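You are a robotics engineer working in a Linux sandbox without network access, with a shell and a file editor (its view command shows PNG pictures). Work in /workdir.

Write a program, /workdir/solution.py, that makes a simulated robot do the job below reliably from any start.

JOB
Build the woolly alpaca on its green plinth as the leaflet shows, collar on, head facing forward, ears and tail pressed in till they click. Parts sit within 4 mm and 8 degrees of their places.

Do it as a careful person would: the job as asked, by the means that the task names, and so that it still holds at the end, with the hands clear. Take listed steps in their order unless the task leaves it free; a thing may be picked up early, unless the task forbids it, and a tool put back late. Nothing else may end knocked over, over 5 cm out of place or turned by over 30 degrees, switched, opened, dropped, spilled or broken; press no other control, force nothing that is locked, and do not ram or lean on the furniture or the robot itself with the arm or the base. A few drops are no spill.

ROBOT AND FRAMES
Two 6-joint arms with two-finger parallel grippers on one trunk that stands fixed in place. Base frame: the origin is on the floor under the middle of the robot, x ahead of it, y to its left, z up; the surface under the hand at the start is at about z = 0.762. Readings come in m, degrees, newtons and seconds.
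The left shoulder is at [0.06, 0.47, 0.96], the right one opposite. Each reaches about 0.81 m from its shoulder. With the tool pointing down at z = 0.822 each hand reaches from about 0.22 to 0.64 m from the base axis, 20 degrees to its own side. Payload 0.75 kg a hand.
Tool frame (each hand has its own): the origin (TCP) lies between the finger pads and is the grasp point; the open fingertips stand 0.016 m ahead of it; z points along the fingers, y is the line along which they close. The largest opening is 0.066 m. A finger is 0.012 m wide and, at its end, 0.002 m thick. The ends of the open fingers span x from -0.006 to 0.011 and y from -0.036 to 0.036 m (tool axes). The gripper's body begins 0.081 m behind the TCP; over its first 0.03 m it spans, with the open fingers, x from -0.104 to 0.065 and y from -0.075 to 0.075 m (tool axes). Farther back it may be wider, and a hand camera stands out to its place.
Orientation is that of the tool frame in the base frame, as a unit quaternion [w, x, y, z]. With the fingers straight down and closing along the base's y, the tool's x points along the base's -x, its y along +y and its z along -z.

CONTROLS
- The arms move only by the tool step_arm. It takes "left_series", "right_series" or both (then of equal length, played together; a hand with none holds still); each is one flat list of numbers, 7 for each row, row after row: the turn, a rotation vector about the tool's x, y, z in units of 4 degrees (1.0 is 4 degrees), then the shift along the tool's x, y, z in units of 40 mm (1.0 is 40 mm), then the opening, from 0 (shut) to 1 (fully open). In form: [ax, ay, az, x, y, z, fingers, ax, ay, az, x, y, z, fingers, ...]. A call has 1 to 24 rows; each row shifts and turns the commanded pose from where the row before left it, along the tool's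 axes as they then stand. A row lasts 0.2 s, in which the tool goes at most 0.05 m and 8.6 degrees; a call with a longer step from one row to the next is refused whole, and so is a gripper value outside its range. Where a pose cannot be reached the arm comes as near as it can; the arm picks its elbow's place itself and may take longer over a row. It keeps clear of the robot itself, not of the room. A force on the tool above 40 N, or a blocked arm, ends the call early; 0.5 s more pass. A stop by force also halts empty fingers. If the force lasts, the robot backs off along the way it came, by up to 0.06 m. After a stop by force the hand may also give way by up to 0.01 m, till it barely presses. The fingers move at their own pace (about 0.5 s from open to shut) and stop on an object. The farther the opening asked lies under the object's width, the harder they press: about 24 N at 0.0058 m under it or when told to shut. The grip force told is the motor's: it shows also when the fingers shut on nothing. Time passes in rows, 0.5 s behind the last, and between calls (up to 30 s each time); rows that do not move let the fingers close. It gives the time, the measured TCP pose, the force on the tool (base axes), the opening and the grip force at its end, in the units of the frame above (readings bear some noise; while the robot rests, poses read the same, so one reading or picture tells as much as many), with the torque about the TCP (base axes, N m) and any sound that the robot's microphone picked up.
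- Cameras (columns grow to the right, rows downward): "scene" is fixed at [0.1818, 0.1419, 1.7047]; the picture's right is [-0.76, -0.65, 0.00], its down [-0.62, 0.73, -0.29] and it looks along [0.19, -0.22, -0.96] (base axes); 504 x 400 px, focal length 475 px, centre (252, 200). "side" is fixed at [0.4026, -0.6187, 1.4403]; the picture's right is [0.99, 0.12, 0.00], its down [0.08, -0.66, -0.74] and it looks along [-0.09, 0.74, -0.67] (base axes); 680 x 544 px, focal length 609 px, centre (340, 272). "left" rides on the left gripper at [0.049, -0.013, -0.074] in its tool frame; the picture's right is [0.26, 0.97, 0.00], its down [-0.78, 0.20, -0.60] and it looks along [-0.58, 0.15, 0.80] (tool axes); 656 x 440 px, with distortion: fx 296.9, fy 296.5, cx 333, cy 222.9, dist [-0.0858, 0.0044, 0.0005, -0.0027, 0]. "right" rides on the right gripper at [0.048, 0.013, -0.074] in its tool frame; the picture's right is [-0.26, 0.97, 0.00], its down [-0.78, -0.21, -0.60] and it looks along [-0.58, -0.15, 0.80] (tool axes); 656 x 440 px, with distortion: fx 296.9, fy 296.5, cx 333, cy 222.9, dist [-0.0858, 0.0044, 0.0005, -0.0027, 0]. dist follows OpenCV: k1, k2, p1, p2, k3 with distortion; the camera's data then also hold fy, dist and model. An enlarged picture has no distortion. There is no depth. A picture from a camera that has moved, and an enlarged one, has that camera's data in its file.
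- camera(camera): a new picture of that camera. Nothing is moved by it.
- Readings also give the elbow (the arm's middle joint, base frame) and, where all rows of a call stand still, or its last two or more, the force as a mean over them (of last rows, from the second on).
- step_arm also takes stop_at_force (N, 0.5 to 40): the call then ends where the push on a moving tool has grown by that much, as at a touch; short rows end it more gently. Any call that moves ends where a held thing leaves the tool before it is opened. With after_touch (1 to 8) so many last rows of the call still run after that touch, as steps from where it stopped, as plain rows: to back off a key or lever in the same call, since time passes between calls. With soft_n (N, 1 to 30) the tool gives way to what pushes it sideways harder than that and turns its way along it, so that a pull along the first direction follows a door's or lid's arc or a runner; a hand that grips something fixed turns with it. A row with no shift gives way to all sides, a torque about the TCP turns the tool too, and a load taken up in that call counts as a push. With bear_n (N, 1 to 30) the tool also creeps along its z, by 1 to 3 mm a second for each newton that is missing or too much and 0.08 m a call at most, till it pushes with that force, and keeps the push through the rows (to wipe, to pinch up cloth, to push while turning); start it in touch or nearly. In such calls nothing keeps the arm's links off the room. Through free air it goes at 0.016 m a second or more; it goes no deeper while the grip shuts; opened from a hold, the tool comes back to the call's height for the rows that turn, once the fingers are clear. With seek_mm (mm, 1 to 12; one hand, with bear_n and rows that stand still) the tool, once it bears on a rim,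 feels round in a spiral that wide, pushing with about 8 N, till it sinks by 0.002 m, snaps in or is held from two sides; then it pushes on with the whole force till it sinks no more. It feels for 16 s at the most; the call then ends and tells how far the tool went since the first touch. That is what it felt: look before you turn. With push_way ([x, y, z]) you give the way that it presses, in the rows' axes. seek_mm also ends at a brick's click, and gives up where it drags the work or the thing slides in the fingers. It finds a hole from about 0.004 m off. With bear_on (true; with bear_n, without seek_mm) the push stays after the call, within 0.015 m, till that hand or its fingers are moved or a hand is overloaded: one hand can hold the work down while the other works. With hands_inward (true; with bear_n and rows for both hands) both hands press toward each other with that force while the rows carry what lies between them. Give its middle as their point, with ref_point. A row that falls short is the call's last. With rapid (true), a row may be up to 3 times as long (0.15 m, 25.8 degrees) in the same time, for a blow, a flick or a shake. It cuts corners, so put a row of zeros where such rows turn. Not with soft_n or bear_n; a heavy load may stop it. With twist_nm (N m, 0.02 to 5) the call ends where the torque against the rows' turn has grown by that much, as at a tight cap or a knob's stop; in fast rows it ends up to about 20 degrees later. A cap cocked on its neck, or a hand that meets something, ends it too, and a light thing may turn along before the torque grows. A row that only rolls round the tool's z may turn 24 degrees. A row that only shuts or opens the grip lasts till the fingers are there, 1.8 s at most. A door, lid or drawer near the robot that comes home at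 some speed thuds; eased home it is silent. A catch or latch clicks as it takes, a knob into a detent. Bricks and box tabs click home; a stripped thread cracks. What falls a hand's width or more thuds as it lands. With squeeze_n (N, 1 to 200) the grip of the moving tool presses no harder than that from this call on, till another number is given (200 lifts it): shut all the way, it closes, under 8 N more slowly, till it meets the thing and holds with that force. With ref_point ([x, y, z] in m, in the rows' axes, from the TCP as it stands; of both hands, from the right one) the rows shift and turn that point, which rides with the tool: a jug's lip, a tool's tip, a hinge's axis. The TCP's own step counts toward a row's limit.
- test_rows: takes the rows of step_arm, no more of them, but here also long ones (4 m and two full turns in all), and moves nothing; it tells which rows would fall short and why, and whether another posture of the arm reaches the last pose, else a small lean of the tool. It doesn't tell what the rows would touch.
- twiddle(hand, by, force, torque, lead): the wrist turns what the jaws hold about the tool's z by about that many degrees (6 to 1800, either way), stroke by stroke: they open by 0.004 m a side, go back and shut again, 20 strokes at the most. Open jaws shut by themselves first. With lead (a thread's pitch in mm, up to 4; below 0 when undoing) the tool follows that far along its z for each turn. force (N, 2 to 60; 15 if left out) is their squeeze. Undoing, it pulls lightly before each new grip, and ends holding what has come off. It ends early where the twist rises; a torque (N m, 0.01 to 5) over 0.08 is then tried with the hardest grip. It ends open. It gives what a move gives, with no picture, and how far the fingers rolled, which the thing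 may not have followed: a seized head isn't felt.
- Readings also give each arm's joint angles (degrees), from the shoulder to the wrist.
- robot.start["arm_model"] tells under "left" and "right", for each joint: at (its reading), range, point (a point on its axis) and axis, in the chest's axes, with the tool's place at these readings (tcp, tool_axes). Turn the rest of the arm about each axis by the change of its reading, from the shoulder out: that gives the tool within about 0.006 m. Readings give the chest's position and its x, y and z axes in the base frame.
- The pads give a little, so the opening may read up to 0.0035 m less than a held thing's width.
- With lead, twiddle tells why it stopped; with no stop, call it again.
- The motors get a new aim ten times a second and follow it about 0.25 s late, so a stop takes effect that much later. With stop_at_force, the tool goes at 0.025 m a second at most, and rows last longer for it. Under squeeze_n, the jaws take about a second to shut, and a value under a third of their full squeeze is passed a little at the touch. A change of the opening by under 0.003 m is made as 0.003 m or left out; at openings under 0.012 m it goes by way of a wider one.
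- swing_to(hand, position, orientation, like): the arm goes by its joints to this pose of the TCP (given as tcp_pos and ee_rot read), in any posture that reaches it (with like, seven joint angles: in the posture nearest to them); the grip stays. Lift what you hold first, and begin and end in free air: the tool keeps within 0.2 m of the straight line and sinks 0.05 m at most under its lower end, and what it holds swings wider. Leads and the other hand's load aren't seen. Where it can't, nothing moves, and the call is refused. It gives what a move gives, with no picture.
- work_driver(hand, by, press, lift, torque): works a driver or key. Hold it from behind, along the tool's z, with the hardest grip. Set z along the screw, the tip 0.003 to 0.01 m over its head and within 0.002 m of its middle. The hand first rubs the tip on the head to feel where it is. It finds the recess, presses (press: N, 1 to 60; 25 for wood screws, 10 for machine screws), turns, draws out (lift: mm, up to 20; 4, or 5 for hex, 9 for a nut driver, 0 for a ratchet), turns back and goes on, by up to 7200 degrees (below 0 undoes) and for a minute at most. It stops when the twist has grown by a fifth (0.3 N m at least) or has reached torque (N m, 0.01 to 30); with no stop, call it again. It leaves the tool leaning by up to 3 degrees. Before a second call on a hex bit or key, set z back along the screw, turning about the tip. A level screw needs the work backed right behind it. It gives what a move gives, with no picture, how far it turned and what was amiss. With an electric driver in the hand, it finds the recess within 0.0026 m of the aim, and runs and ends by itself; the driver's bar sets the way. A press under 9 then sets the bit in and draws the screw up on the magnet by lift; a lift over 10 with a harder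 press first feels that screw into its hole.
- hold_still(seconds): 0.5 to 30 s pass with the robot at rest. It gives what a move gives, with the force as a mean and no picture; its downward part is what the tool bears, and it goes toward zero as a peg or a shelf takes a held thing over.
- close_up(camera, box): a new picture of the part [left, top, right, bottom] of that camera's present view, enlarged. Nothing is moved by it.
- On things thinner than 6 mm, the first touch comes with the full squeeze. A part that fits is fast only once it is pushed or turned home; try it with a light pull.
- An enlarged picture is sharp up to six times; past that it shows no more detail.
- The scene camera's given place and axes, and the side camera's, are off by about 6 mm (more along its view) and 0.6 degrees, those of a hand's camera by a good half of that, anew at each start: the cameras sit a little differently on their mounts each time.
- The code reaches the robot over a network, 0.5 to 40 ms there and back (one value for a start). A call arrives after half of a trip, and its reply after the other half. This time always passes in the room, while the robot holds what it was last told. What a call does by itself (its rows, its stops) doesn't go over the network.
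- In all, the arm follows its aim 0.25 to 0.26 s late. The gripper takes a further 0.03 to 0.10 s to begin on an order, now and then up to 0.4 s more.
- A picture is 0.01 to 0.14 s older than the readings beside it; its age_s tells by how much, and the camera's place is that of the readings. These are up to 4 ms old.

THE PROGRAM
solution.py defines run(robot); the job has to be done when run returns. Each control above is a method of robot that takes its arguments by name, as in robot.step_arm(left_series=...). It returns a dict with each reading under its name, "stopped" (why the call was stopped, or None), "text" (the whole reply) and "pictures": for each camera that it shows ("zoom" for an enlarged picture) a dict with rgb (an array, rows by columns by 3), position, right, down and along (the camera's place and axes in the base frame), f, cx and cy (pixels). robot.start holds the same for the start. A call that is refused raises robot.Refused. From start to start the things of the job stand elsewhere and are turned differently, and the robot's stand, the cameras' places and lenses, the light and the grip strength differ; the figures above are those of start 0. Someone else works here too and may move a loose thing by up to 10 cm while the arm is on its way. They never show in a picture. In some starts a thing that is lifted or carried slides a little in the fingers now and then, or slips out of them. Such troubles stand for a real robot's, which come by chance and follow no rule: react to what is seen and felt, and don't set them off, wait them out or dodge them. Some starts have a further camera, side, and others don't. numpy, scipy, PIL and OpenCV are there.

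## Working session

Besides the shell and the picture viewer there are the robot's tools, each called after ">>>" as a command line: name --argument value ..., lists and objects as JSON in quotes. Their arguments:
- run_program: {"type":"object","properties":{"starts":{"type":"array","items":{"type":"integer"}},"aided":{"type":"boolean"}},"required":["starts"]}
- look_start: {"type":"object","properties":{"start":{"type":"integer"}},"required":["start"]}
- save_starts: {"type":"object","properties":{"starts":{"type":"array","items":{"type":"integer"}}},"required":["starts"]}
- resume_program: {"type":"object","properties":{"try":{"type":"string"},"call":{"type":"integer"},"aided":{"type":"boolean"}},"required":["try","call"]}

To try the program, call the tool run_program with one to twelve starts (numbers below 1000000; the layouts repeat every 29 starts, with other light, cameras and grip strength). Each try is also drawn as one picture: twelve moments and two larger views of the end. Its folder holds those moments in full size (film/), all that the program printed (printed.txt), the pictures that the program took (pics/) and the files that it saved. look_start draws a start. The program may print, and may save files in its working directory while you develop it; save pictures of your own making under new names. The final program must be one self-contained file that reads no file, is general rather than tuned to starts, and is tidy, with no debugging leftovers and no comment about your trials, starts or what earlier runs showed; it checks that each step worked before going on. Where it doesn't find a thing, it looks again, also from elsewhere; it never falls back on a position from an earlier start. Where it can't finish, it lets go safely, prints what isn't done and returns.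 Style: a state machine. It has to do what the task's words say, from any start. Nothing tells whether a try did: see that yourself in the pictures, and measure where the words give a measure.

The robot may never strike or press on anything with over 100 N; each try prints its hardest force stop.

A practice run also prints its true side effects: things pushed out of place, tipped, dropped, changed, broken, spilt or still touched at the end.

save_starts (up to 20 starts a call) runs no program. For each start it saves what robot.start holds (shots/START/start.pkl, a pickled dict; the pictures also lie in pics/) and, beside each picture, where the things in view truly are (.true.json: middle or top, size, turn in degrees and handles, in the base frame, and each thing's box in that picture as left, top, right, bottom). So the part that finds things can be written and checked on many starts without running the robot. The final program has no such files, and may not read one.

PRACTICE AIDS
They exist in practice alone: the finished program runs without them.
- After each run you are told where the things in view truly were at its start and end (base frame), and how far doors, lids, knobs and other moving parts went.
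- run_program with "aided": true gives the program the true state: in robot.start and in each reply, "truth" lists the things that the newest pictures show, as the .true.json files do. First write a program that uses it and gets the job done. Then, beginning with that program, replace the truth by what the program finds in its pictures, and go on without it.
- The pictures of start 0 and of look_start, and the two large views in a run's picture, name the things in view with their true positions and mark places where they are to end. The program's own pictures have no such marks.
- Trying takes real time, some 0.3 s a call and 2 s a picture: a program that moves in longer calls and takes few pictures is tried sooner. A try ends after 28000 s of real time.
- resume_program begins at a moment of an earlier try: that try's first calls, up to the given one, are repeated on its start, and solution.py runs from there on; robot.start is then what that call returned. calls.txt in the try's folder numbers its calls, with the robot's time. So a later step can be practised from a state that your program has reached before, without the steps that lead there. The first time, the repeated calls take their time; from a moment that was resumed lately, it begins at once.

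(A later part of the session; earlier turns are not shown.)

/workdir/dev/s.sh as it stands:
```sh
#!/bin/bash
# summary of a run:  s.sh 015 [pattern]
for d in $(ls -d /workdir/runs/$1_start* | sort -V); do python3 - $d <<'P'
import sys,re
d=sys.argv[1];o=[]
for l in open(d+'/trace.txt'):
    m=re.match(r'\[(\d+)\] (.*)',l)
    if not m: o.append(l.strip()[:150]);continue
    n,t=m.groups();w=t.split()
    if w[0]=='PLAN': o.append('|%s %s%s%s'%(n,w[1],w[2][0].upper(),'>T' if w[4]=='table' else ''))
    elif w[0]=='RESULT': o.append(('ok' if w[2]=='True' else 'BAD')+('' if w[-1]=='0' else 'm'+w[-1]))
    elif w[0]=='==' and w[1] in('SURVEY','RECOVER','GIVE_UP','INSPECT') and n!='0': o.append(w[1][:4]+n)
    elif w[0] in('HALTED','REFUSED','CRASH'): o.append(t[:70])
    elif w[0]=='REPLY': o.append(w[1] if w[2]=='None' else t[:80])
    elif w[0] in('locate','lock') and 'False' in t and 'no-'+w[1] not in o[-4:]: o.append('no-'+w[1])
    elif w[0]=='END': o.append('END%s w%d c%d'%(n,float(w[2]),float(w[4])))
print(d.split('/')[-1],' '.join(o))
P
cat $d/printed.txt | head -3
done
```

>>> run_program --starts '[136,133,143,144,145,146,147,148]'

```text
start 136: the program ran to its end; ended at 1272 s after 864 calls; force stops 0; side effects: none; picture: runs/031_start136/film.png
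truly, at the start (base frame, m): alpaca plinth middle [0.465, 0.047, 0.773], turned -90.0 degrees; alpaca leg middle [0.506, 0.218, 0.811], turned -72.0 degrees; alpaca leg middle [0.557, 0.235, 0.811], turned -72.0 degrees; alpaca leg middle [0.52, 0.173, 0.811], turned -72.0 degrees; alpaca leg middle [0.572, 0.189, 0.811], turned -72.0 degrees; alpaca body middle [0.389, 0.232, 0.786], turned -61.0 degrees; alpaca neck middle [0.575, -0.179, 0.803], turned 131.0 degrees; beaded collar middle [0.351, -0.128, 0.767], turned -177.0 degrees; alpaca head middle [0.39, -0.039, 0.778], turned -90.0 degrees; alpaca ear middle [0.383, -0.188, 0.768], turned -125.0 degrees; alpaca ear middle [0.466, -0.07, 0.768], turned 166.0 degrees; pompom tail middle [0.588, -0.117, 0.771], turned 30.0 degrees; paste tub lid middle [0.41, 0.802, 0.908], turned -90.0 degrees; paste tub middle [0.41, 0.802, 0.836], turned -90.0 degrees; folder middle [0.395, 0.551, 0.79], turned -85.0 degrees; folder middle [0.395, 0.529, 0.81], turned -88.0 degrees
truly, at the end (base frame, m): alpaca plinth middle [0.465, 0.052, 0.773], turned -90.0 degrees; alpaca leg middle [0.452, 0.092, 0.809], turned -85.0 degrees; alpaca leg middle [0.478, 0.092, 0.809], turned -119.0 degrees; alpaca leg middle [0.452, 0.012, 0.809], turned -44.0 degrees; alpaca leg middle [0.478, 0.013, 0.809], turned -57.0 degrees; alpaca body middle [0.465, 0.052, 0.86], turned 90.0 degrees; alpaca neck middle [0.464, 0.092, 0.91], turned 90.0 degrees; beaded collar middle [0.464, 0.092, 0.887], turned -164.0 degrees; alpaca head middle [0.464, 0.104, 0.954], turned 90.0 degrees; alpaca ear middle [0.474, 0.089, 0.98], turned -143.0 degrees; alpaca ear middle [0.381, -0.011, 0.768], turned 135.0 degrees; pompom tail middle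 [0.465, 0.006, 0.89], turned 137.0 degrees; folder middle [0.395, 0.529, 0.81], turned -88.0 degrees; folder middle [0.395, 0.533, 0.8], turned -93.0 degrees; folder middle [0.395, 0.551, 0.79], turned -85.0 degrees; folder middle [0.395, 0.541, 0.778], turned -92.0 degrees
Not done: ear

start 133: the program ran to its end; ended at 865 s after 722 calls; force stops 0; side effects: none; picture: runs/031_start133/film.png
truly, at the start (base frame, m): alpaca plinth middle [0.496, -0.054, 0.773], turned 16.0 degrees; alpaca leg middle [0.471, 0.223, 0.811], turned -111.0 degrees; alpaca leg middle [0.522, 0.204, 0.811], turned -111.0 degrees; alpaca leg middle [0.454, 0.178, 0.811], turned -111.0 degrees; alpaca leg middle [0.504, 0.159, 0.811], turned -111.0 degrees; alpaca body middle [0.323, 0.049, 0.786], turned -110.0 degrees; alpaca neck middle [0.298, -0.201, 0.803], turned 55.0 degrees; beaded collar middle [0.507, -0.195, 0.767], turned 105.0 degrees; alpaca head middle [0.496, 0.046, 0.778], turned -2.0 degrees; alpaca ear middle [0.241, -0.013, 0.768], turned -98.0 degrees; alpaca ear middle [0.291, -0.147, 0.768], turned -162.0 degrees; pompom tail middle [0.433, -0.218, 0.79], turned 20.0 degrees; parts rack middle [0.406, -0.239, 0.774], turned -91.0 degrees; leg rack middle [0.488, 0.191, 0.774], turned -111.0 degrees; woolly alpaca leaflet middle [0.711, -0.014, 0.895], turned -92.0 degrees
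truly, at the end (base frame, m): alpaca plinth middle [0.497, -0.055, 0.773], turned 15.0 degrees; alpaca leg middle [0.462, -0.078, 0.809], turned 105.0 degrees; alpaca leg middle [0.532, -0.032, 0.809], turned 138.0 degrees; alpaca leg middle [0.539, -0.057, 0.809], turned 138.0 degrees; alpaca leg middle [0.455, -0.053, 0.809], turned 152.0 degrees; alpaca body middle [0.497, -0.055, 0.86], turned -165.0 degrees; alpaca neck middle [0.459, -0.066, 0.91], turned -165.0 degrees; beaded collar middle [0.459, -0.065, 0.887], turned 104.0 degrees; alpaca head middle [0.447, -0.069, 0.954], turned -165.0 degrees; alpaca ear middle [0.459, -0.056, 0.98], turned 141.0 degrees; alpaca ear middle [0.464, -0.074, 0.98], turned -129.0 degrees; pompom tail middle [0.542, -0.043, 0.89], turned 14.0 degrees; folder middle [0.345, 0.479, 0.81], turned -88.0 degrees; folder middle [0.345, 0.483, 0.8], turned -93.0 degrees; parts rack middle [0.406, -0.239, 0.774], turned -91.0 degrees

start 143: the program ran to its end; ended at 633 s after 552 calls; force stops 0; side effects: none; picture: runs/031_start143/film.png
truly, at the start (base frame, m): alpaca plinth middle [0.476, -0.019, 0.773], turned -65.0 degrees; alpaca leg middle [0.427, 0.173, 0.811], turned -109.0 degrees; alpaca leg middle [0.478, 0.155, 0.811], turned -109.0 degrees; alpaca leg middle [0.411, 0.127, 0.811], turned -109.0 degrees; alpaca leg middle [0.462, 0.11, 0.811], turned -109.0 degrees; alpaca body middle [0.279, 0.116, 0.786], turned -80.0 degrees; alpaca neck middle [0.348, 0.074, 0.803], turned 68.0 degrees; beaded collar middle [0.342, -0.107, 0.767], turned -125.0 degrees; alpaca head middle [0.32, 0.233, 0.778], turned 29.0 degrees; alpaca ear middle [0.363, -0.046, 0.768], turned 140.0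 degrees; alpaca ear middle [0.495, -0.168, 0.768], turned 61.0 degrees; pompom tail middle [0.276, -0.123, 0.771], turned -30.0 degrees; parts rack middle [0.415, -0.2, 0.774], turned -90.0 degrees; leg rack middle [0.444, 0.141, 0.774], turned -109.0 degrees; folder middle [0.345, 0.479, 0.81], turned -88.0 degrees; folder middle [0.345, 0.483, 0.8], turned -93.0 degrees
truly, at the end (base frame, m): alpaca plinth middle [0.475, -0.019, 0.773], turned -65.0 degrees; alpaca leg middle [0.446, 0.012, 0.809], turned 165.0 degrees; alpaca leg middle [0.47, 0.023, 0.809], turned -141.0 degrees; alpaca leg middle [0.504, -0.049, 0.809], turned 126.0 degrees; alpaca leg middle [0.48, -0.06, 0.809], turned -167.0 degrees; alpaca body middle [0.475, -0.018, 0.86], turned 115.0 degrees; alpaca neck middle [0.458, 0.018, 0.91], turned 25.0 degrees; beaded collar middle [0.457, 0.018, 0.887], turned -99.0 degrees; alpaca head middle [0.453, 0.029, 0.954], turned 115.0 degrees; alpaca ear middle [0.468, 0.019, 0.98], turned 139.0 degrees; alpaca ear middle [0.451, 0.011, 0.98], turned -147.0 degrees; pompom tail middle [0.494, -0.06, 0.89], turned -134.0 degrees; folder middle [0.345, 0.479, 0.81], turned -88.0 degrees; folder middle [0.345, 0.483, 0.8], turned -93.0 degrees; folder middle [0.345, 0.501, 0.79], turned -85.0 degrees; folder middle [0.345, 0.491, 0.778], turned -92.0 degrees

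start 144: the program ran to its end; ended at 1424 s after 1273 calls; force stops 0; side effects: alpaca head on the floor; picture: runs/031_start144/film.png
truly, at the start (base frame, m): alpaca plinth middle [0.368, 0.014, 0.773], turned -30.0 degrees; alpaca leg middle [0.399, 0.196, 0.811], turned -85.0 degrees; alpaca leg middle [0.452, 0.201, 0.811], turned -85.0 degrees; alpaca leg middle [0.403, 0.148, 0.811], turned -85.0 degrees; alpaca leg middle [0.457, 0.153, 0.811], turned -85.0 degrees; alpaca body middle [0.312, 0.202, 0.786], turned 101.0 degrees; alpaca neck middle [0.462, -0.19, 0.803], turned -42.0 degrees; beaded collar middle [0.283, -0.229, 0.767], turned -155.0 degrees; alpaca head middle [0.279, -0.104, 0.778], turned 161.0 degrees; alpaca ear middle [0.498, -0.029, 0.768], turned 96.0 degrees; alpaca ear middle [0.353, -0.085, 0.768], turned 2.0 degrees; pompom tail middle [0.521, -0.144, 0.771], turned -125.0 degrees; parts rack middle [0.398, -0.212, 0.774], turned -62.0 degrees; leg rack middle [0.428, 0.175, 0.774], turned -85.0 degrees; woolly alpaca leaflet middle [0.703, -0.062, 0.895], turned -96.0 degrees; folder middle [0.345, 0.479, 0.81], turned -88.0 degrees
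truly, at the end (base frame, m): alpaca plinth middle [0.366, 0.016, 0.773], turned -32.0 degrees; alpaca leg middle [0.325, 0.026, 0.809], turned -105.0 degrees; alpaca leg middle [0.407, 0.007, 0.809], turned -46.0 degrees; alpaca leg middle [0.394, -0.016, 0.809], turned 45.0 degrees; alpaca leg middle [0.339, 0.049, 0.809], turned 136.0 degrees; alpaca body middle [0.366, 0.016, 0.86], turned -32.0 degrees; alpaca neck middle [0.4, -0.005, 0.91], turned 58.0 degrees; beaded collar middle [0.4, -0.005, 0.887], turned -79.0 degrees; alpaca head middle [0.675, -0.331, 0.017], turned 141.0 degrees; alpaca ear middle [0.56, -0.021, 0.768], turned -21.0 degrees; alpaca ear middle [0.351, -0.077, 0.768], turned 91.0 degrees; pompom tail middle [0.327, 0.04, 0.89], turned -133.0 degrees; folder middle [0.345, 0.479, 0.81], turned -88.0 degrees; folder middle [0.345, 0.483, 0.8], turned -93.0 degrees; folder middle [0.345, 0.501, 0.79], turned -85.0 degrees; folder middle [0.345, 0.491, 0.778], turned -92.0 degrees
Not done: ear

start 145: the program ran to its end; ended at 714 s after 603 calls; force stops 0; side effects: none; picture: runs/031_start145/film.png
truly, at the start (base frame, m): alpaca plinth middle [0.477, -0.003, 0.773], turned 60.0 degrees; alpaca leg middle [0.386, 0.215, 0.811], turned -77.0 degrees; alpaca leg middle [0.439, 0.226, 0.811], turned -77.0 degrees; alpaca leg middle [0.397, 0.168, 0.811], turned -77.0 degrees; alpaca leg middle [0.45, 0.179, 0.811], turned -77.0 degrees; alpaca body middle [0.285, 0.058, 0.786], turned -97.0 degrees; alpaca neck middle [0.358, -0.072, 0.803], turned -39.0 degrees; beaded collar middle [0.285, -0.128, 0.767], turned -108.0 degrees; alpaca head middle [0.358, 0.003, 0.778], turned -96.0 degrees; alpaca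 ear middle [0.296, -0.168, 0.768], turned 88.0 degrees; alpaca ear middle [0.249, -0.227, 0.768], turned -142.0 degrees; pompom tail middle [0.47, -0.128, 0.771], turned 178.0 degrees; parts rack middle [0.423, -0.18, 0.774], turned -97.0 degrees; leg rack middle [0.418, 0.197, 0.774], turned -77.0 degrees; folder middle [0.345, 0.479, 0.81], turned -88.0 degrees; folder middle [0.345, 0.483, 0.8], turned -93.0 degrees
truly, at the end (base frame, m): alpaca plinth middle [0.477, -0.003, 0.773], turned 60.0 degrees; alpaca leg middle [0.486, 0.038, 0.809], turned 133.0 degrees; alpaca leg middle [0.445, -0.031, 0.809], turned 155.0 degrees; alpaca leg middle [0.468, -0.044, 0.809], turned 134.0 degrees; alpaca leg middle [0.508, 0.025, 0.809], turned 163.0 degrees; alpaca body middle [0.477, -0.003, 0.86], turned -121.0 degrees; alpaca neck middle [0.456, -0.038, 0.91], turned -31.0 degrees; beaded collar middle [0.456, -0.037, 0.887], turned 13.0 degrees; alpaca head middle [0.45, -0.048, 0.954], turned -121.0 degrees; alpaca ear middle [0.466, -0.04, 0.98], turned 60.0 degrees; alpaca ear middle [0.45, -0.03, 0.98], turned 175.0 degrees; pompom tail middle [0.5, 0.037, 0.89], turned 133.0 degrees; folder middle [0.345, 0.479, 0.81], turned -88.0 degrees; folder middle [0.345, 0.483, 0.8], turned -93.0 degrees; folder middle [0.345, 0.501, 0.79], turned -85.0 degrees; folder middle [0.345, 0.491, 0.778], turned -92.0 degrees

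start 146: the program ran to its end; ended at 696 s after 569 calls; force stops 0; side effects: none; picture: runs/031_start146/film.png
truly, at the start (base frame, m): alpaca plinth middle [0.435, 0.07, 0.773], turned 139.0 degrees; alpaca leg middle [0.415, 0.256, 0.811], turned -101.0 degrees; alpaca leg middle [0.468, 0.246, 0.811], turned -101.0 degrees; alpaca leg middle [0.406, 0.209, 0.811], turned -101.0 degrees; alpaca leg middle [0.459, 0.199, 0.811], turned -101.0 degrees; alpaca body middle [0.299, 0.234, 0.786], turned 58.0 degrees; alpaca neck middle [0.385, -0.084, 0.803], turned 153.0 degrees; beaded collar middle [0.264, 0.108, 0.767], turned 146.0 degrees; alpaca head middle [0.267, -0.013, 0.778], turned 31.0 degrees; alpaca ear middle [0.339, -0.086, 0.768], turned 11.0 degrees; alpaca ear middle [0.535, -0.154, 0.768], turned 81.0 degrees; pompom tail middle [0.377, -0.144, 0.771], turned -109.0 degrees; parts rack middle [0.446, -0.153, 0.774], turned -90.0 degrees; leg rack middle [0.437, 0.228, 0.774], turned -101.0 degrees; woolly alpaca leaflet middle [0.637, 0.098, 0.895], turned -89.0 degrees
truly, at the end (base frame, m): alpaca plinth middle [0.434, 0.07, 0.773], turned 139.0 degrees; alpaca leg middle [0.395, 0.087, 0.809], turned -132.0 degrees; alpaca leg middle [0.412, 0.107, 0.809], turned -86.0 degrees; alpaca leg middle [0.473, 0.054, 0.809], turned 34.0 degrees; alpaca leg middle [0.456, 0.035, 0.809], turned 94.0 degrees; alpaca body middle [0.434, 0.071, 0.86], turned -41.0 degrees; alpaca neck middle [0.464, 0.044, 0.91], turned 139.0 degrees; beaded collar middle [0.464, 0.044, 0.887], turned -62.0 degrees; alpaca head middle [0.473, 0.036, 0.954], turned -41.0 degrees; alpaca ear middle [0.468, 0.053, 0.98], turned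 -138.0 degrees; alpaca ear middle [0.456, 0.039, 0.98], turned -120.0 degrees; pompom tail middle [0.399, 0.101, 0.89], turned 162.0 degrees; folder middle [0.345, 0.529, 0.81], turned -88.0 degrees; folder middle [0.345, 0.533, 0.8], turned -93.0 degrees; folder middle [0.345, 0.551, 0.79], turned -85.0 degrees; folder middle [0.345, 0.541, 0.778], turned -92.0 degrees

start 147: the program ran to its end; ended at 702 s after 614 calls; force stops 0; side effects: none; picture: runs/031_start147/film.png
truly, at the start (base frame, m): alpaca plinth middle [0.428, -0.023, 0.773], turned -94.0 degrees; alpaca leg middle [0.462, 0.182, 0.811], turned -94.0 degrees; alpaca leg middle [0.516, 0.178, 0.811], turned -94.0 degrees; alpaca leg middle [0.459, 0.134, 0.811], turned -94.0 degrees; alpaca leg middle [0.513, 0.13, 0.811], turned -94.0 degrees; alpaca body middle [0.286, 0.132, 0.786], turned 115.0 degrees; alpaca neck middle [0.272, -0.141, 0.803], turned 107.0 degrees; beaded collar middle [0.325, -0.087, 0.767], turned -176.0 degrees; alpaca head middle [0.536, -0.198, 0.778], turned -174.0 degrees; alpaca ear middle [0.479, -0.137, 0.768], turned -64.0 degrees; alpaca ear middle [0.54, 0.029, 0.768], turned -18.0 degrees; pompom tail middle [0.322, -0.192, 0.771], turned 132.0 degrees; leg rack middle [0.488, 0.156, 0.774], turned -94.0 degrees; parts rack middle [0.415, -0.2, 0.774], turned -90.0 degrees; woolly alpaca leaflet middle [0.683, -0.006, 0.895], turned -91.0 degrees; folder middle [0.345, 0.479, 0.81], turned -88.0 degrees
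truly, at the end (base frame, m): alpaca plinth middle [0.429, -0.024, 0.773], turned -93.0 degrees; alpaca leg middle [0.418, 0.017, 0.809], turned 134.0 degrees; alpaca leg middle [0.413, -0.063, 0.809], turned -109.0 degrees; alpaca leg middle [0.439, -0.065, 0.809], turned 146.0 degrees; alpaca leg middle [0.444, 0.015, 0.809], turned -109.0 degrees; alpaca body middle [0.428, -0.024, 0.86], turned 86.0 degrees; alpaca neck middle [0.431, 0.016, 0.91], turned -4.0 degrees; beaded collar middle [0.43, 0.016, 0.887], turned -163.0 degrees; alpaca head middle [0.432, 0.028, 0.954], turned 87.0 degrees; alpaca ear middle [0.44, 0.012, 0.98], turned -122.0 degrees; alpaca ear middle [0.421, 0.013, 0.98], turned -168.0 degrees; pompom tail middle [0.426, -0.07, 0.89], turned -142.0 degrees; folder middle [0.345, 0.479, 0.81], turned -88.0 degrees; folder middle [0.345, 0.483, 0.8], turned -93.0 degrees; folder middle [0.345, 0.501, 0.79], turned -85.0 degrees; folder middle [0.345, 0.491, 0.778], turned -92.0 degrees

start 148: the program ran to its end; ended at 664 s after 570 calls; force stops 0; side effects: none; picture: runs/031_start148/film.png
truly, at the start (base frame, m): alpaca plinth middle [0.438, 0.026, 0.773], turned 178.0 degrees; alpaca leg middle [0.478, 0.213, 0.811], turned -119.0 degrees; alpaca leg middle [0.525, 0.187, 0.811], turned -119.0 degrees; alpaca leg middle [0.454, 0.171, 0.811], turned -119.0 degrees; alpaca leg middle [0.502, 0.145, 0.811], turned -119.0 degrees; alpaca body middle [0.274, 0.139, 0.786], turned 60.0 degrees; alpaca neck middle [0.313, -0.061, 0.803], turned -171.0 degrees; beaded collar middle [0.26, -0.072, 0.767], turned -157.0 degrees; alpaca head middle [0.514, -0.159, 0.778], turned 66.0 degrees; alpaca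 ear middle [0.42, -0.102, 0.768], turned -148.0 degrees; alpaca ear middle [0.371, -0.094, 0.768], turned -2.0 degrees; pompom tail middle [0.239, 0.025, 0.771], turned -126.0 degrees; parts rack middle [0.415, -0.2, 0.774], turned -90.0 degrees; leg rack middle [0.49, 0.179, 0.774], turned -119.0 degrees; folder middle [0.345, 0.479, 0.81], turned -88.0 degrees; folder middle [0.345, 0.483, 0.8], turned -93.0 degrees
truly, at the end (base frame, m): alpaca plinth middle [0.438, 0.026, 0.773], turned 178.0 degrees; alpaca leg middle [0.399, 0.04, 0.809], turned -21.0 degrees; alpaca leg middle [0.478, 0.011, 0.809], turned -122.0 degrees; alpaca leg middle [0.398, 0.014, 0.809], turned -151.0 degrees; alpaca leg middle [0.479, 0.037, 0.809], turned -138.0 degrees; alpaca body middle [0.438, 0.025, 0.86], turned 178.0 degrees; alpaca neck middle [0.398, 0.027, 0.91], turned 178.0 degrees; beaded collar middle [0.398, 0.027, 0.887], turned -101.0 degrees; alpaca head middle [0.386, 0.027, 0.954], turned 178.0 degrees; alpaca ear middle [0.401, 0.017, 0.98], turned -134.0 degrees; alpaca ear middle [0.402, 0.036, 0.98], turned -129.0 degrees; pompom tail middle [0.484, 0.024, 0.89], turned 137.0 degrees; folder middle [0.345, 0.479, 0.81], turned -88.0 degrees; folder middle [0.345, 0.483, 0.8], turned -93.0 degrees; folder middle [0.345, 0.501, 0.79], turned -85.0 degrees; folder middle [0.345, 0.491, 0.778], turned -92.0 degrees
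```

```bash
cd /workdir; bash dev/s.sh 031
```

```text
031_start133 no-False |44 legL ok |91 legL ok |132 legL ok |180 legL ok |227 bodyR ok |264 tailR |270 tailR |307 tailR SURV310 |324 tailL snap ok |372 neckR ok |416 collarR SURV418 |433 collarR ok |486 headL>T REPLY None stopped in row 9 (left hand): the held thing left the tool; the comma HALTED stopped in row 9 (left hand): the held thing left the tool; the RECO504 SURV511 no-head |525 headL SURV550 |564 headR ok |605 earR snap ok |663 earL snap ok INSP714 END722 w1685 c283
031_start136 |36 legL ok |77 legL ok |121 legL ok |158 legL ok |205 bodyL ok |238 tailR snap okm4 |335 neckR ok |374 collarL ok |432 headR>T |461 headL ok |501 earR snap ok |562 earL>T SURV565 no-ear SURV579 RECO610 SURV613 |624 earL>T SURV632 |643 earR>T |647 earL>T SURV680 no-ear |695 earR>T SURV739 SURV796 SURV849 |860 earL GIVE863 END864 w2193 c585
Not done: ear
031_start143 |44 legL ok |84 legR ok |129 legL ok |173 legL ok |219 bodyL ok |260 tailR snap ok |304 neckR ok |341 collarL ok |391 headL ok |428 earL snap okm1 |497 earR snap ok INSP546 END552 w1269 c179
031_start144 |43 legL ok |88 legL ok |146 legL ok |186 legL ok |230 bodyL ok |273 tailR snap okm1 |323 neckR ok |362 collarR ok |408 headR SURV427 |459 headR |486 headR SURV537 |566 headR |595 headR |624 headR |649 headR SURV670 ok |715 earR>T SURV718 |733 earR>T SURV735 no-ear |751 earL>T RECO766 SURV771 |786 earR>T SURV788 |802 earR REPLY thud, thud, thud None SURV822 SURV842 SURV862 SURV882 SURV902 SURV922 SURV942 SURV962 SURV982 SURV1002 SURV1022 SURV1042 SURV1062 SURV1082 SURV1102 SURV1123 SURV1143 SURV1163 HALTED out of reach RECO1180 SURV1184 SURV1205 SURV1226 SURV1246 SURV1267 GIVE1267 END1273 w2635 c372
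Not done: ear
031_start145 |42 legL ok |82 legL ok |128 legL ok |166 legL ok |209 bodyR ok |245 tailR>T |287 tailL snap ok |333 neckL ok |376 collarR ok |422 headL>T |447 headR ok |493 earR snap ok |542 earR snap ok INSP597 END603 w1447 c210
031_start146 |42 legL ok |85 legL ok |131 legL ok |172 legL ok |214 bodyL ok |248 tailR>T |293 tailL snap ok |339 neckL ok |379 collarL ok |427 headL ok |465 earR snap ok |513 earR snap ok INSP563 END569 w1420 c249
031_start147 |41 legL ok |88 legL ok |138 legL ok |178 legL ok |220 bodyL ok |252 tailR snap ok |298 neckR ok |348 collarL ok |396 headR>T |426 headR ok |466 earR snap ok |517 earL>T |556 earL snap ok INSP608 END614 w1474 c224
031_start148 |41 legL ok |79 legL ok |122 legL ok |170 legL ok |221 bodyL ok |254 tailL snap ok |297 neckL ok |336 collarL ok |379 headR>T |407 headR ok |441 earR snap ok |504 earR snap ok INSP564 END570 w1362 c208
```

```bash
cd /workdir; awk -F'[][]' '$2>=404 && $2<=490' runs/031_start144/trace.txt | cut -c1-200
```

```text
[404]   n 0 [0. 0. 7.] -> [ 0.   0.3 -4.1 -0.4  0.4 -0.3] F [ 2.  3. -2.]
[405]   n 0 [0.  0.3 2.9] -> [-0.4  0.4 -2.9  0.   0.2  0. ] F [-3. -6. -0.]
[406] == CHECK
[408] study [407, 408] *collar=0.92 [ 0.2  0.3 -0.  -0.   0.  -0.7] [-0.2 -0.2  0.2 -0.  -0.1 -0.9] 0.2s
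[408] RESULT collar True [-0.1 -0.2  0.2] 0.08 click False misses 0
[408] == CHOOSE
[408] == FORESEE
[408] == CHOOSE
[408] PLAN head right to head [ 0.  0. 56.] tilt 38 open 56 w 34 0.3s
[408] == REACH
[410] travel right [  42.   36.   90.   38.   75. -132.] err [ 0.1 -0.2  0.2 -0.3 -0.1 -0.2] 0.4s
[411] study [411] *head=0.95 [ 0.1  0.1  0.   0.  -0.   0.4] 0.0s
[412]   n None [ -0.    0.5 -12. ] -> [-0.3 -1.1  0.4 -0.2  0.1 -0.1] F [-3. -3.  1.]
[413]   n None [ -0.3  -1.1 -12. ] -> [ 0.9  0.9  0.4  0.   0.  -0.6] F [1. 2. 2.]
[414]   n None [ 0.9  0.9 -7.2] -> [-0.4 -0.1  0.8 -0.1  0.3 -0.4] F [-1. -1.  1.]
[414] settle True 3 [ -0.    0.5 -32. ] -> [-0.4 -0.1  0.8 -0.1  0.3 -0.4]
[415] study [415] *head=0.90 [ 0.2  0.2  0.   0.  -0.   0.1] 0.0s
[416]   n None [-0.7  0.5 -4.8] -> [ 0.1  0.3 -0.  -0.2  0.2 -0.2] F [-2. -2.  1.]
[416] settle True 1 [-0.7  0.5 -4.8] -> [ 0.1  0.3 -0.  -0.2  0.2 -0.2]
[417]   n 0 [ 0.1  0.3 -4. ] -> [ 0.2  0.5  0.7  0.1 -0.  -0. ] F [-3. -4.  2.]
[417] settle True 1 [ 0.1  0.3 -6. ] -> [ 0.2  0.5 -1.3  0.1 -0.  -0. ]
[417] == TAKE
[418] grip 0.00 33.20
[419]   n 0 [0. 0. 5.] -> [ 1.8  1.6 -1.   0.1 -0.3 -0.2] F [ 4.  3. -3.] h -170.9
[421] study [421] *head=0.96 [-0.6  0.3  0.6  0.2  0.   0.2] 0.0s
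[421] == CARRY
[422] travel left [ 25.  37.  61.  57.  88. -95.] err [-0.1  0.1 -0.  -0.3  0.2  0.2] 0.0s
[424] travel right [ 65.  56.  19. -35. 104.  88.] err [ 0.   0.4 -0.5  0.1  0.2  0.1] 0.8s
[424] == ALIGN
[426] study [425, 426] parts rack=0.48 *head=0.85 neck=0.47 [ 0.  0.  0.  0.  0. -0.] [-0.8  0.5 -1.   0.6  0.2  0.6] 0.1s
[427] == SURVEY
[429] travel right [  42.   36.   90.   38.   75. -132.] err [ 0.  -0.2  0.4  0.1 -0.  -0. ] 0.7s
[443] study [443] *plinth=0.85 *leg rack=0.92 *parts rack=0.82 *ear=0.76 leg=0.50 [ 0.4  0.4  0.   0.   0.  -1.8] [ 0.   0.1  0.   0.  -0.  -0. ] 0.7s
[443] == CARRY
[444] travel right [  28.   48.   71.   46.   67. -108.] err [-0.2 -0.3  0.6 -0.1 -0.2 -0.3] 0.1s
[444] == ALIGN
[445] study [445] *head=0.94 [-0.2  0.4 -0.   0.6  0.1  0.1] 0.1s
[446]   n None [0.7 3.1 0. ] -> [-1.4 -0.7 -0.6 -0.4  0.2  0. ] F [-5. -3.  1.] h 28.1
[447]   n None [ -1.4  -0.7 -12. ] -> [ 0.  -0.5  0.9 -0.4 -0.2 -0. ] F [ 2. -0.  2.] h 15.2
[448]   n None [  0.   -0.5 -11.2] -> [ 0.6 -0.8 -0.4 -0.5 -0.4  0.1] F [ 2. -0.  2.] h 4.4
[449]   n None [ 0.6 -0.8 -0.4] -> [ 0.4 -0.4 -0.1 -0.4 -0.4  0.1] F [-0. -0. -1.] h 4.1
[449] settle True 4 [  0.7   3.1 -23.5] -> [ 0.4 -0.4 -0.1 -0.4 -0.4  0.1]
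[449] == INSERT
[450]   n 0.01 [ 0.4 -0.4 -2.2] -> [-0.1 -0.5 -0.9 -0.5 -0.1 -0.1] F [-4. -2.  2.] h 2.8
[451]   n 0.01 [-0.1 -0.5 -2.2] -> [ 0.2 -0.2 -0.5 -0.4 -0.2 -0. ] F [-4. -2.  4.] h 1.1
[452]   n 0.01 [ 0.2 -0.2 -2.1] -> [-0.  -0.5 -2.1 -0.5 -0.2  0. ] F [-5. -3.  4.] h 1.1
[453]   n 0.81 [-0.  -0.5 -2.1] -> [-0.9 -1.1 -2.1 -0.1  0.   0.6] F [3. 0. 5.] h 1.1
[454]   n 1.61 [-0.9 -1.1 -2.1] -> [-0.9 -1.2 -2.  -0.1  0.1  0.6] F [-3. -2.  6.] h 1.0
[454] == RELEASE
[455] grip 44.00 44.20
[456]   n 0 [0. 0. 7.] -> [-0.1  0.5  0.8  0.3 -0.1  0.1] F [ 4.  4. -2.]
[457]   n 0 [-0.1  0.5  7. ] -> [-0.   0.   0.2  0.   0.  -0.1] F [ 4.  3. -2.]
[458] == CHECK
[459] study [459] *head=0.94 [ 0.7  0.3  0.  -0.  -0.  -0.7] 0.0s
[459] == CHOOSE
[459] PLAN head right to head [ 0.  0. 56.] tilt 38 open 56 w 34 0.2s
[459] == REACH
[460] travel right [  28.   47.   69.   45.   69. -106.] err [ 0.1 -0.   0.3  0.  -0.2 -0.4] 0.0s
[461] study [461] *head=0.95 [-0.2 -0.2  0.   0.  -0.  -0.1] 0.1s
[462]   n None [  0.3   0.5 -12. ] -> [ 2.   0.2 -1.3 -0.2  0.2 -0.1] F [1. 0. 2.]
[463]   n None [  2.    0.2 -12. ] -> [ 2.8  1.4  1.6  0.3 -0.4 -0.2] F [-4. -3.  1.]
[464]   n None [ 2.8  1.4 -6.2] -> [ 0.1  0.3 -0.1  0.2  0.   0.1] F [-4. -3.  2.]
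[464] settle True 3 [  0.3   0.5 -30.5] -> [ 0.1  0.3 -0.1  0.2  0.   0.1]
[465] study [465] *head=0.89 [-0.   0.1  0.  -0.  -0.  -0. ] 0.0s
[466]   n None [ 0.2  1.3 -5.9] -> [ 0.1 -0.1  0.2  0.3 -0.1  0. ] F [-4. -3.  2.]
[466] settle True 1 [ 0.2  1.3 -5.9] -> [ 0.1 -0.1  0.2  0.3 -0.1  0. ]
[467]   n 0 [ 0.1 -0.1 -4. ] -> [-0.4 -0.1  0.7  0.1  0.5 -0.2] F [2. 0. 2.]
[467] settle True 1 [ 0.1 -0.1 -5.8] -> [-0.4 -0.1 -1.1  0.1  0.5 -0.2]
[467] == TAKE
[468] grip 0.00 33.30
[469]   n 0 [0. 0. 5.] -> [ 1.2  1.2  2.4  0.2 -0.1 -0. ] F [ 6.  4. -2.] h -174.1
[470]   n 0 [1.2 1.2 3.4] -> [ 0.4  0.3  0.6  0.1 -0.2 -0.1] F [ 1.  1. -3.] h -171.3
[472] study [472] *head=0.94 [-0.6  1.2  0.4  0.1  0.2  0.2] 0.1s
[472] == CARRY
[473] travel right [  30.   61.   44.   37.   93. -121.] err [-0.1 -0.1  0.4  0.1 -0.4 -0.3] 0.0s
[473] == ALIGN
[474] study [474] *head=0.94 [ 0.5  0.4 -0.1  0.1 -0.2 -0.1] 0.1s
[475]   n None [ -1.6   0.5 -12. ] -> [ 0.5  0.3  0.5 -0.1 -0.   0.2] F [ 1. -0.  1.] h 14.5
[476]   n None [  0.5   0.3 -10.5] -> [ 0.8  0.6  0.7  0.1 -0.3  0.3] F [-7. -3.  1.] h 3.3
[477]   n None [0.8 0.6 0.7] -> [-0.3 -0.3  2.5 -0.3  0.1 -0. ] F [-1. -0.  1.] h 1.5
[478]   n None [-0.3 -0.3  2.5] -> [-0.   0.2  0.2 -0.1  0.   0. ] F [ 2.  1. -4.] h 3.8
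[478] settle True 4 [ -1.6   0.5 -22.9] -> [-0.   0.2  0.2 -0.1  0.   0. ]
[478] == INSERT
[479]   n 0.01 [-0.   0.2 -2.2] -> [-1.3 -0.6 -1.7 -0.5  0.5 -0.2] F [2. 1. 0.] h 3.2
[480]   n 0.81 [-1.3 -0.6 -2.2] -> [ 0.   0.1  0.3 -0.3  0.3 -0.1] F [-3. -2.  0.] h 0.8
[481]   n 0.01 [ 0.   0.1 -1.8] -> [ 0.5  0.3 -1.7 -0.2  0.1 -0.2] F [-1.  0.  3.] h 0.7
[481] == RELEASE
[482] grip 44.00 44.40
[483]   n 0 [0. 0. 7.] -> [ 1.3  1.1  2.2  0.2 -0.2  0. ] F [ 7.  4. -3.]
[484]   n 0 [1.3 1.1 7. ] -> [ 0.1  0.2 -1.7  0.3 -0.2  0.3] F [-1. -0. -1.]
[485] == CHECK
[486] study [486] *head=0.98 [ 0.1 -0.9  0.  -0.  -0.  -0.3] 0.0s
[486] == CHOOSE
[486] PLAN head right to head [ 0.  0. 56.] tilt 38 open 56 w 34 0.5s
[486] == REACH
[487] travel right [  30.   60.   43.   37.   95. -120.] err [ 0.  -0.1  0.4 -0.  -0.2 -0.1] 0.0s
[488] study [488] *head=0.97 [ 0.   0.   0.   0.  -0.   0.1] 0.1s
[489]   n None [  0.1   0.9 -12. ] -> [-1.  -1.4 -1.2 -0.2  0.4  0.3] F [-7. -5.  1.]
[490]   n None [ -1.   -1.4 -12. ] -> [-2.1 -2.3 -3.2 -0.6  0.7  0. ] F [-1. -2.  2.]
```

```bash
cd /workdir; awk -F'[][]' '$2>=490 && $2<=845' runs/031_start144/trace.txt | grep -v '   n \| settle ' | cut -c1-220
```

```text
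[495] study [495] *head=0.97 [ 0.1 -0.1  0.  -0.  -0.  -0. ] 0.0s
[499] == TAKE
[500] grip 0.00 33.30
[504] study [504] *head=0.95 [-0.7  0.3  0.   0.2 -0.2  0.2] 0.1s
[504] == CARRY
[505] travel left [ 25.  37.  61.  57.  88. -95.] err [ 0.1 -0.   0.5 -0.2 -0.4 -0.2] 0.0s
[507] travel right [ 65.  56.  21. -35. 103.  89.] err [ 0.  -1.6  3.4  0.5 -1.2  1.4] 0.6s
[507] == ALIGN
[509] study [508, 509] *head=0.89 [-0.  0. -0. -0. -0.  0.] [-1.  -0.7 -0.1  0.4  0.2  0.2] 0.1s
[517] study [516, 517] *head=0.73 [-0.  0. -0.  0. -0.  0.] [-0.3  0.  -0.9  0.1 -0.  -0. ] 0.7s
[525] == INSERT
[531] == ALIGN
[533] study [532, 533] parts rack=0.46 *head=0.80 neck=0.51 [ 0.  0.  0.  0.  0. -0.] [-0.3 -0.1 -0.3 -0.7 -0.3 -0.1] 0.1s
[536] study [535, 536] parts rack=0.34 *head=0.74 neck=0.45 [ 0.  0.  0.  0. -0. -0.] [-0.4  0.3 -0.2  0.4  0.2  0.3] 0.5s
[537] == SURVEY
[539] travel right [  30.   60.   43.   37.   95. -120.] err [ 0.1  0.   0.6 -0.  -0.5 -0.2] 0.4s
[553] study [553] *plinth=0.89 *leg rack=0.92 *parts rack=0.79 *ear=0.79 *ear=0.68 leg=0.53 [ 0.  -0.1  0.  -0.  -0.  -0.2] [ 0.1 -0.   0.   0.   0.   0.1] 0.4s
[553] == CARRY
[554] travel right [  30.   61.   44.   37.   93. -121.] err [-0.  -0.2 -0.7  0.1 -0.  -0.2] 0.0s
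[554] == ALIGN
[555] study [555] *head=0.95 [-0.7  0.2 -0.3  0.1  0.2 -0.1] 0.1s
[558] == INSERT
[560] == RELEASE
[561] grip 44.00 44.40
[565] == CHECK
[566] study [566] *head=0.97 [ 1.  -0.2  0.   0.  -0.  -0.7] 0.0s
[566] == CHOOSE
[566] PLAN head right to head [ 0.  0. 56.] tilt 38 open 56 w 34 0.5s
[566] == REACH
[567] travel right [  30.   60.   43.   37.   95. -119.] err [-0.1 -0.   0.3  0.  -0.2 -0.2] 0.0s
[568] study [568] *head=0.97 [-0.1  0.   0.   0.  -0.  -0.2] 0.1s
[572] study [572] *head=0.97 [ 0.1 -0.  -0.   0.  -0.   0. ] 0.0s
[575] == TAKE
[576] grip 0.00 33.20
[580] study [580] *head=0.95 [-0.   0.5  0.6  0.2 -0.3  0.2] 0.1s
[580] == CARRY
[581] travel right [  28.   47.   73.   46.   66. -108.] err [-0.   0.2 -0.1 -0.2  0.  -0.3] 0.0s
[581] == ALIGN
[582] study [582] *head=0.95 [-0.1 -0.2  0.4 -0.   0.1  0. ] 0.1s
[584] == INSERT
[589] == RELEASE
[590] grip 44.00 44.40
[594] == CHECK
[595] study [595] *head=0.93 [ 0.7 -0.   0.  -0.  -0.  -0.2] 0.0s
[595] == CHOOSE
[595] PLAN head right to head [ 0.  0. 56.] tilt 38 open 56 w 34 0.2s
[595] == REACH
[596] travel right [  28.   45.   72.   45.   67. -107.] err [-0.1  0.2 -0.1  0.1  0.3  0.4] 0.0s
[597] study [597] *head=0.92 [-0.1  0.   0.   0.  -0.  -0. ] 0.1s
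[603] study [603] *head=0.95 [-0.  -0.1  0.   0.   0.  -0. ] 0.1s
[607] == TAKE
[608] grip 0.00 33.20
[612] study [612] *head=0.94 [-0.7  0.8  0.2 -0.1  0.1  0.1] 0.1s
[612] == CARRY
[613] travel right [  30.   61.   44.   36.   93. -120.] err [-0.1 -0.2  0.4 -0.1 -0.1 -0. ] 0.0s
[613] == ALIGN
[614] study [614] *head=0.96 [ 0.6  0.5  0.2  0.2 -0.2 -0. ] 0.1s
[617] == INSERT
[618] == RELEASE
[619] grip 44.00 44.20
[623] == CHECK
[624] study [624] *head=0.96 [ 0.3 -0.8  0.   0.  -0.  -0.3] 0.0s
[624] == CHOOSE
[624] PLAN head right to head [ 0.  0. 56.] tilt 38 open 56 w 34 0.5s
[624] == REACH
[625] travel right [  30.   60.   43.   37.   95. -119.] err [ 0.1 -0.1 -0.1 -0.   0.  -0.2] 0.0s
[626] study [626] *head=0.96 [ 0.  -0.3  0.  -0.  -0.  -0. ] 0.1s
[630] study [630] *head=0.96 [ 0.1  0.  -0.   0.  -0.   0.1] 0.0s
[633] == TAKE
[634] grip 0.00 33.30
[638] study [638] *head=0.95 [-0.6  0.5  0.2  0.2 -0.1  0.4] 0.1s
[638] == CARRY
[639] travel right [  28.   47.   73.   45.   66. -108.] err [ 0.   0.  -0.   0.1  0.1  0. ] 0.0s
[639] == ALIGN
[640] study [640] *head=0.95 [-0.5 -0.2  0.3  0.1  0.2  0.2] 0.1s
[643] == INSERT
[644] == RELEASE
[645] grip 44.00 44.40
[648] == CHECK
[649] study [649] *head=0.94 [ 0.2 -0.6  0.  -0.  -0.  -0.6] 0.0s
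[649] == CHOOSE
[649] PLAN head right to head [ 0.  0. 56.] tilt 45 open 56 w 34 0.2s
[649] == REACH
[650] travel right [  26.   48.   73.   53.   69. -113.] err [-0.   0.1 -0.1 -0.1 -0.   0.2] 0.0s
[651] study [651] *head=0.95 [-0.1 -0.2  0.   0.  -0.  -0. ] 0.1s
[654] study [654] *head=0.88 [-0.   0.1 -0.   0.   0.   0.1] 0.0s
[659] == TAKE
[660] grip 0.00 33.30
[664] study [664] *head=0.95 [ 0.2 -1.   1.4 -2.  -0.7 -0.3] 0.1s
[664] == CARRY
[665] travel left [ 25.  37.  61.  57.  88. -95.] err [-0.2  0.   0.1 -0.1 -0.  -0.2] 0.1s
[667] travel right [ 67.  57.  21. -44. 104.  89.] err [ 0.2  0.6 -1.2 -0.2  0.8 -0.6] 0.5s
[667] == ALIGN
[669] study [668, 669] parts rack=0.53 *head=0.84 neck=0.42 [-0.  0.  0.  0.  0. -0.] [ 0.7 -0.2 -1.1  0.1 -0.7  0.8] 0.2s
[670] == SURVEY
[672] travel right [  26.   48.   73.   53.   69. -113.] err [-0.  -0.4  1.3  0.3 -0.6 -1.1] 0.4s
[686] study [686] *plinth=0.91 *leg rack=0.92 *parts rack=0.78 *ear=0.74 *ear=0.67 leg=0.48 [ 0.  0.  0.  0.  0. -0.] [ 0.1  0.   0.  -0.   0.   0.1] 0.8s
[686] == CARRY
[687] travel left [ 25.  37.  61.  57.  88. -95.] err [ 0.2  0.1 -0.1  0.1  0.2  0.3] 0.0s
[689] travel right [ 67.  57.  22. -43. 103.  90.] err [ 0.1 -0.6  1.2  0.3 -0.7  0.6] 0.4s
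[689] == ALIGN
[691] study [690, 691] *head=0.85 [-0.  0. -0.  0. -0.  0.] [-0.3 -0.8 -0.4 -0.1 -0.2  0.1] 0.1s
[695] study [694, 695] *head=0.82 [ 0.  0. -0.  0. -0.  0.] [-0.1 -0.1 -0.5  0.3  0.3  0.1] 0.1s
[703] == INSERT
[707] == RELEASE
[708] grip 44.00 44.40
[713] == CHECK
[715] study [714, 715] *head=0.83 [ 0.7 -0.   0.   0.   0.   0.2] [ 1.9 -0.5  0.2  0.4  0.6 -0.1] 0.1s
[715] RESULT head True [1.2 0.  0.2] 0.76 click False misses 0
[715] == CHOOSE
[715] PLAN ear right to table [497.  56. 768.] tilt -120 open 27 w 5 12.1s
[715] == REACH
[717] travel right [37. 43. 78. 36. 33. 98.] err [ 0.   0.   0.6  1.2 -0.4 -1.1] 0.7s
[718] study [718] *ear=0.28 [18.6  8.6  0.   0.   0.  -5. ] 0.2s
[718] study [718] *ear=0.27 [-0.3  0.4  0.   0.   0.  -1.1] 0.2s
[718] study [718] *ear=0.42 [ 12.5 -20.9   0.    0.   -0.   -5.5] 0.2s
[718] == SURVEY
[733] study [733] *plinth=0.87 *leg rack=0.92 *parts rack=0.81 head=0.32 *ear=0.66 leg=0.50 [0. 0. 0. 0. 0. 0.] [ 0.  0.  0. -0. -0.  0.] 0.6s
[733] socket ear False
[733] locate ear 3 0.66 True [584.  -8. 768.] tilt 90
[733] == CHOOSE
[733] PLAN ear right to table [ 469. -116.  768.] tilt 102 open 27 w 5 8.5s
[733] == REACH
[734] travel right [ 38.  62.  38.   5.  50. -68.] err [ 0.1 -1.1  1.3  0.2 -1.2 -0.5] 0.1s
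[735] study [735] *ear=0.46 [-7.5  5.9 -0.   0.2 -0.  -1.5] 0.3s
[735] study [735] *ear=0.40 [-0.  -0.4  0.  -0.  -0.  -0.2] 0.3s
[735] study [735] *ear=0.67 [-8.5  9.9  0.   0.  -0.  18.2] 0.3s
[735] == SURVEY
[749] study [749] *plinth=0.89 *leg rack=0.92 *parts rack=0.81 head=0.33 *ear=0.67 leg=0.53 [ 0.  0.  0.  0. -0.  0.] [ 0.  0.  0. -0.  0.  0.] 0.6s
[749] socket ear False
[749] locate ear 3 0.47 False [577.  -2. 768.] tilt 90
[750] travel right [33. 43. 54. 10. 64. -4.] err [-0.1  0.3  0.3 -0.1 -0.3  0.1] 0.1s
[751] study [751]  0.0s
[751] socket ear False
[751] locate ear 3 0.75 True [581.  -4. 768.] tilt 91
[751] == CHOOSE
[751] PLAN ear left to table [500.  44. 768.] tilt -49 open 33 w 11 6.8s
[751] == REACH
[752] travel left [ 35.  64.  41.  36.  45. -57.] err [-0.2 -0.6  1.2  0.   0.1 -0.5] 0.1s
[753] study [753] *ear=0.83 [ 0.1  0.6 -0.1  0.8  0.3  3.1] 0.0s
[758] study [758] *ear=0.85 [-1.4  1.3  0.   0.   0.  -0. ] 0.1s
[764] == TAKE
[765] grip 0.00 0.00
[766] grip 33.00 33.00
[766] == RECOVER
[771] == SURVEY
[786] study [786] *plinth=0.89 *leg rack=0.93 *parts rack=0.81 head=0.32 *ear=0.05 *ear=0.72 leg=0.49 [-1.6  0.1  0.  -0.  -0.   5.8] [ 0.   0.   0.  -0.   0.   0.1] 1.1s
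[786] socket ear False
[786] locate ear 3 0.70 True [580. -29. 768.] tilt 89
[786] == CHOOSE
[786] PLAN ear right to table [507.  46. 768.] tilt -113 open 27 w 5 10.5s
[786] == REACH
[787] travel right [ 36.  55.  53.  12.  44. 134.] err [-0.3 -0.2  0.4  0.4 -0.2 -0.5] 0.1s
[788] study [788] *ear=0.33 [-17.8  -0.8   0.2  -0.7   0.1   3.5] 0.4s
[788] study [788] *ear=0.58 [-13.9 -23.6   0.    0.    0.  -22.2] 0.4s
[788] study [788] *ear=0.40 [ -7.1 -20.2   0.   -0.    0.   -1.7] 0.4s
[788] == SURVEY
[802] study [802] *plinth=0.90 *leg rack=0.92 *parts rack=0.81 head=0.30 *ear=0.70 leg=0.50 [ 0.  0.  0.  0. -0.  0.] [ 0.  0.  0.  0. -0.  0.] 0.7s
[802] socket ear False
[802] locate ear 3 0.61 True [194. -79. 768.] tilt 90
[802] == CHOOSE
[802] PLAN ear right to ear [-5. 10. 32.] tilt 98 open 34 w 12 4.3s
[802] == REACH
[803] REPLY thud, thud, thud None
[803] travel right [51. 27. 97.  5. 42. 53.] err [ 0.2 -0.2  0.9  0.1 -0.6 -0.2] 0.1s
[804] study [804] *ear=0.90 [-0.2 -0.7  0.  -0.   0.   1.2] 0.0s
[809] study [809] *ear=0.92 [ 0.   0.   0.  -0.   0.   0.1] 0.0s
[812] == TAKE
[813] grip 0.00 10.90
[817] study [817] *ear=0.88 [-0.2 -0.   0.8 -0.   0.2  0.2] 0.1s
[817] == CARRY
[818] travel left [ 50.  -5. 106.  13.  32. -13.] err [ 0.5  0.3  0.  -1.  -0.2  1. ] 0.0s
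[819] travel right [ 62.  25. 113.  33. -61. -17.] err [-0.1 -0.2  0.3 -0.6 -0.   0.6] 0.4s
[819] == ALIGN
[821] study [820, 821] head=0.11 *ear=0.84 [ 0.  0. -0. -0. -0. -0.] [0.1 0.5 0.5 0.  0.  0. ] 0.1s
[822] == SURVEY
[823] travel right [51. 27. 97.  5. 42. 53.] err [-0.2 -0.1 -0.   0.3 -0.2 -0.6] 0.4s
[837] study [837] *plinth=0.86 *leg rack=0.93 *parts rack=0.80 head=0.34 *ear=0.52 leg=0.49 [ 0.  0.  0.  0. -0.  0.] [-4.9 -1.3  0.   0.  -0.  -3.6] 0.5s
[837] == CARRY
[838] travel left [ 51.  -5. 106.  13.  32. -13.] err [-0.1  0.7 -0.6 -0.1 -0.3 -0.1] 0.0s
[839] travel right [ 62.  25. 113.  33. -61. -17.] err [-0.2  0.2 -0.2 -0.7  0.1  0.6] 0.4s
[839] == ALIGN
[841] study [840, 841] head=0.17 *ear=0.84 [ 0.  0. -0. -0. -0. -0.] [ 0.   0.4  0.5  0.  -0.   0. ] 0.1s
[842] == SURVEY
[843] travel right [51. 27. 97.  5. 42. 53.] err [ 0.  -0.2  0.6 -0.1 -0.6  0.1] 0.3s
```

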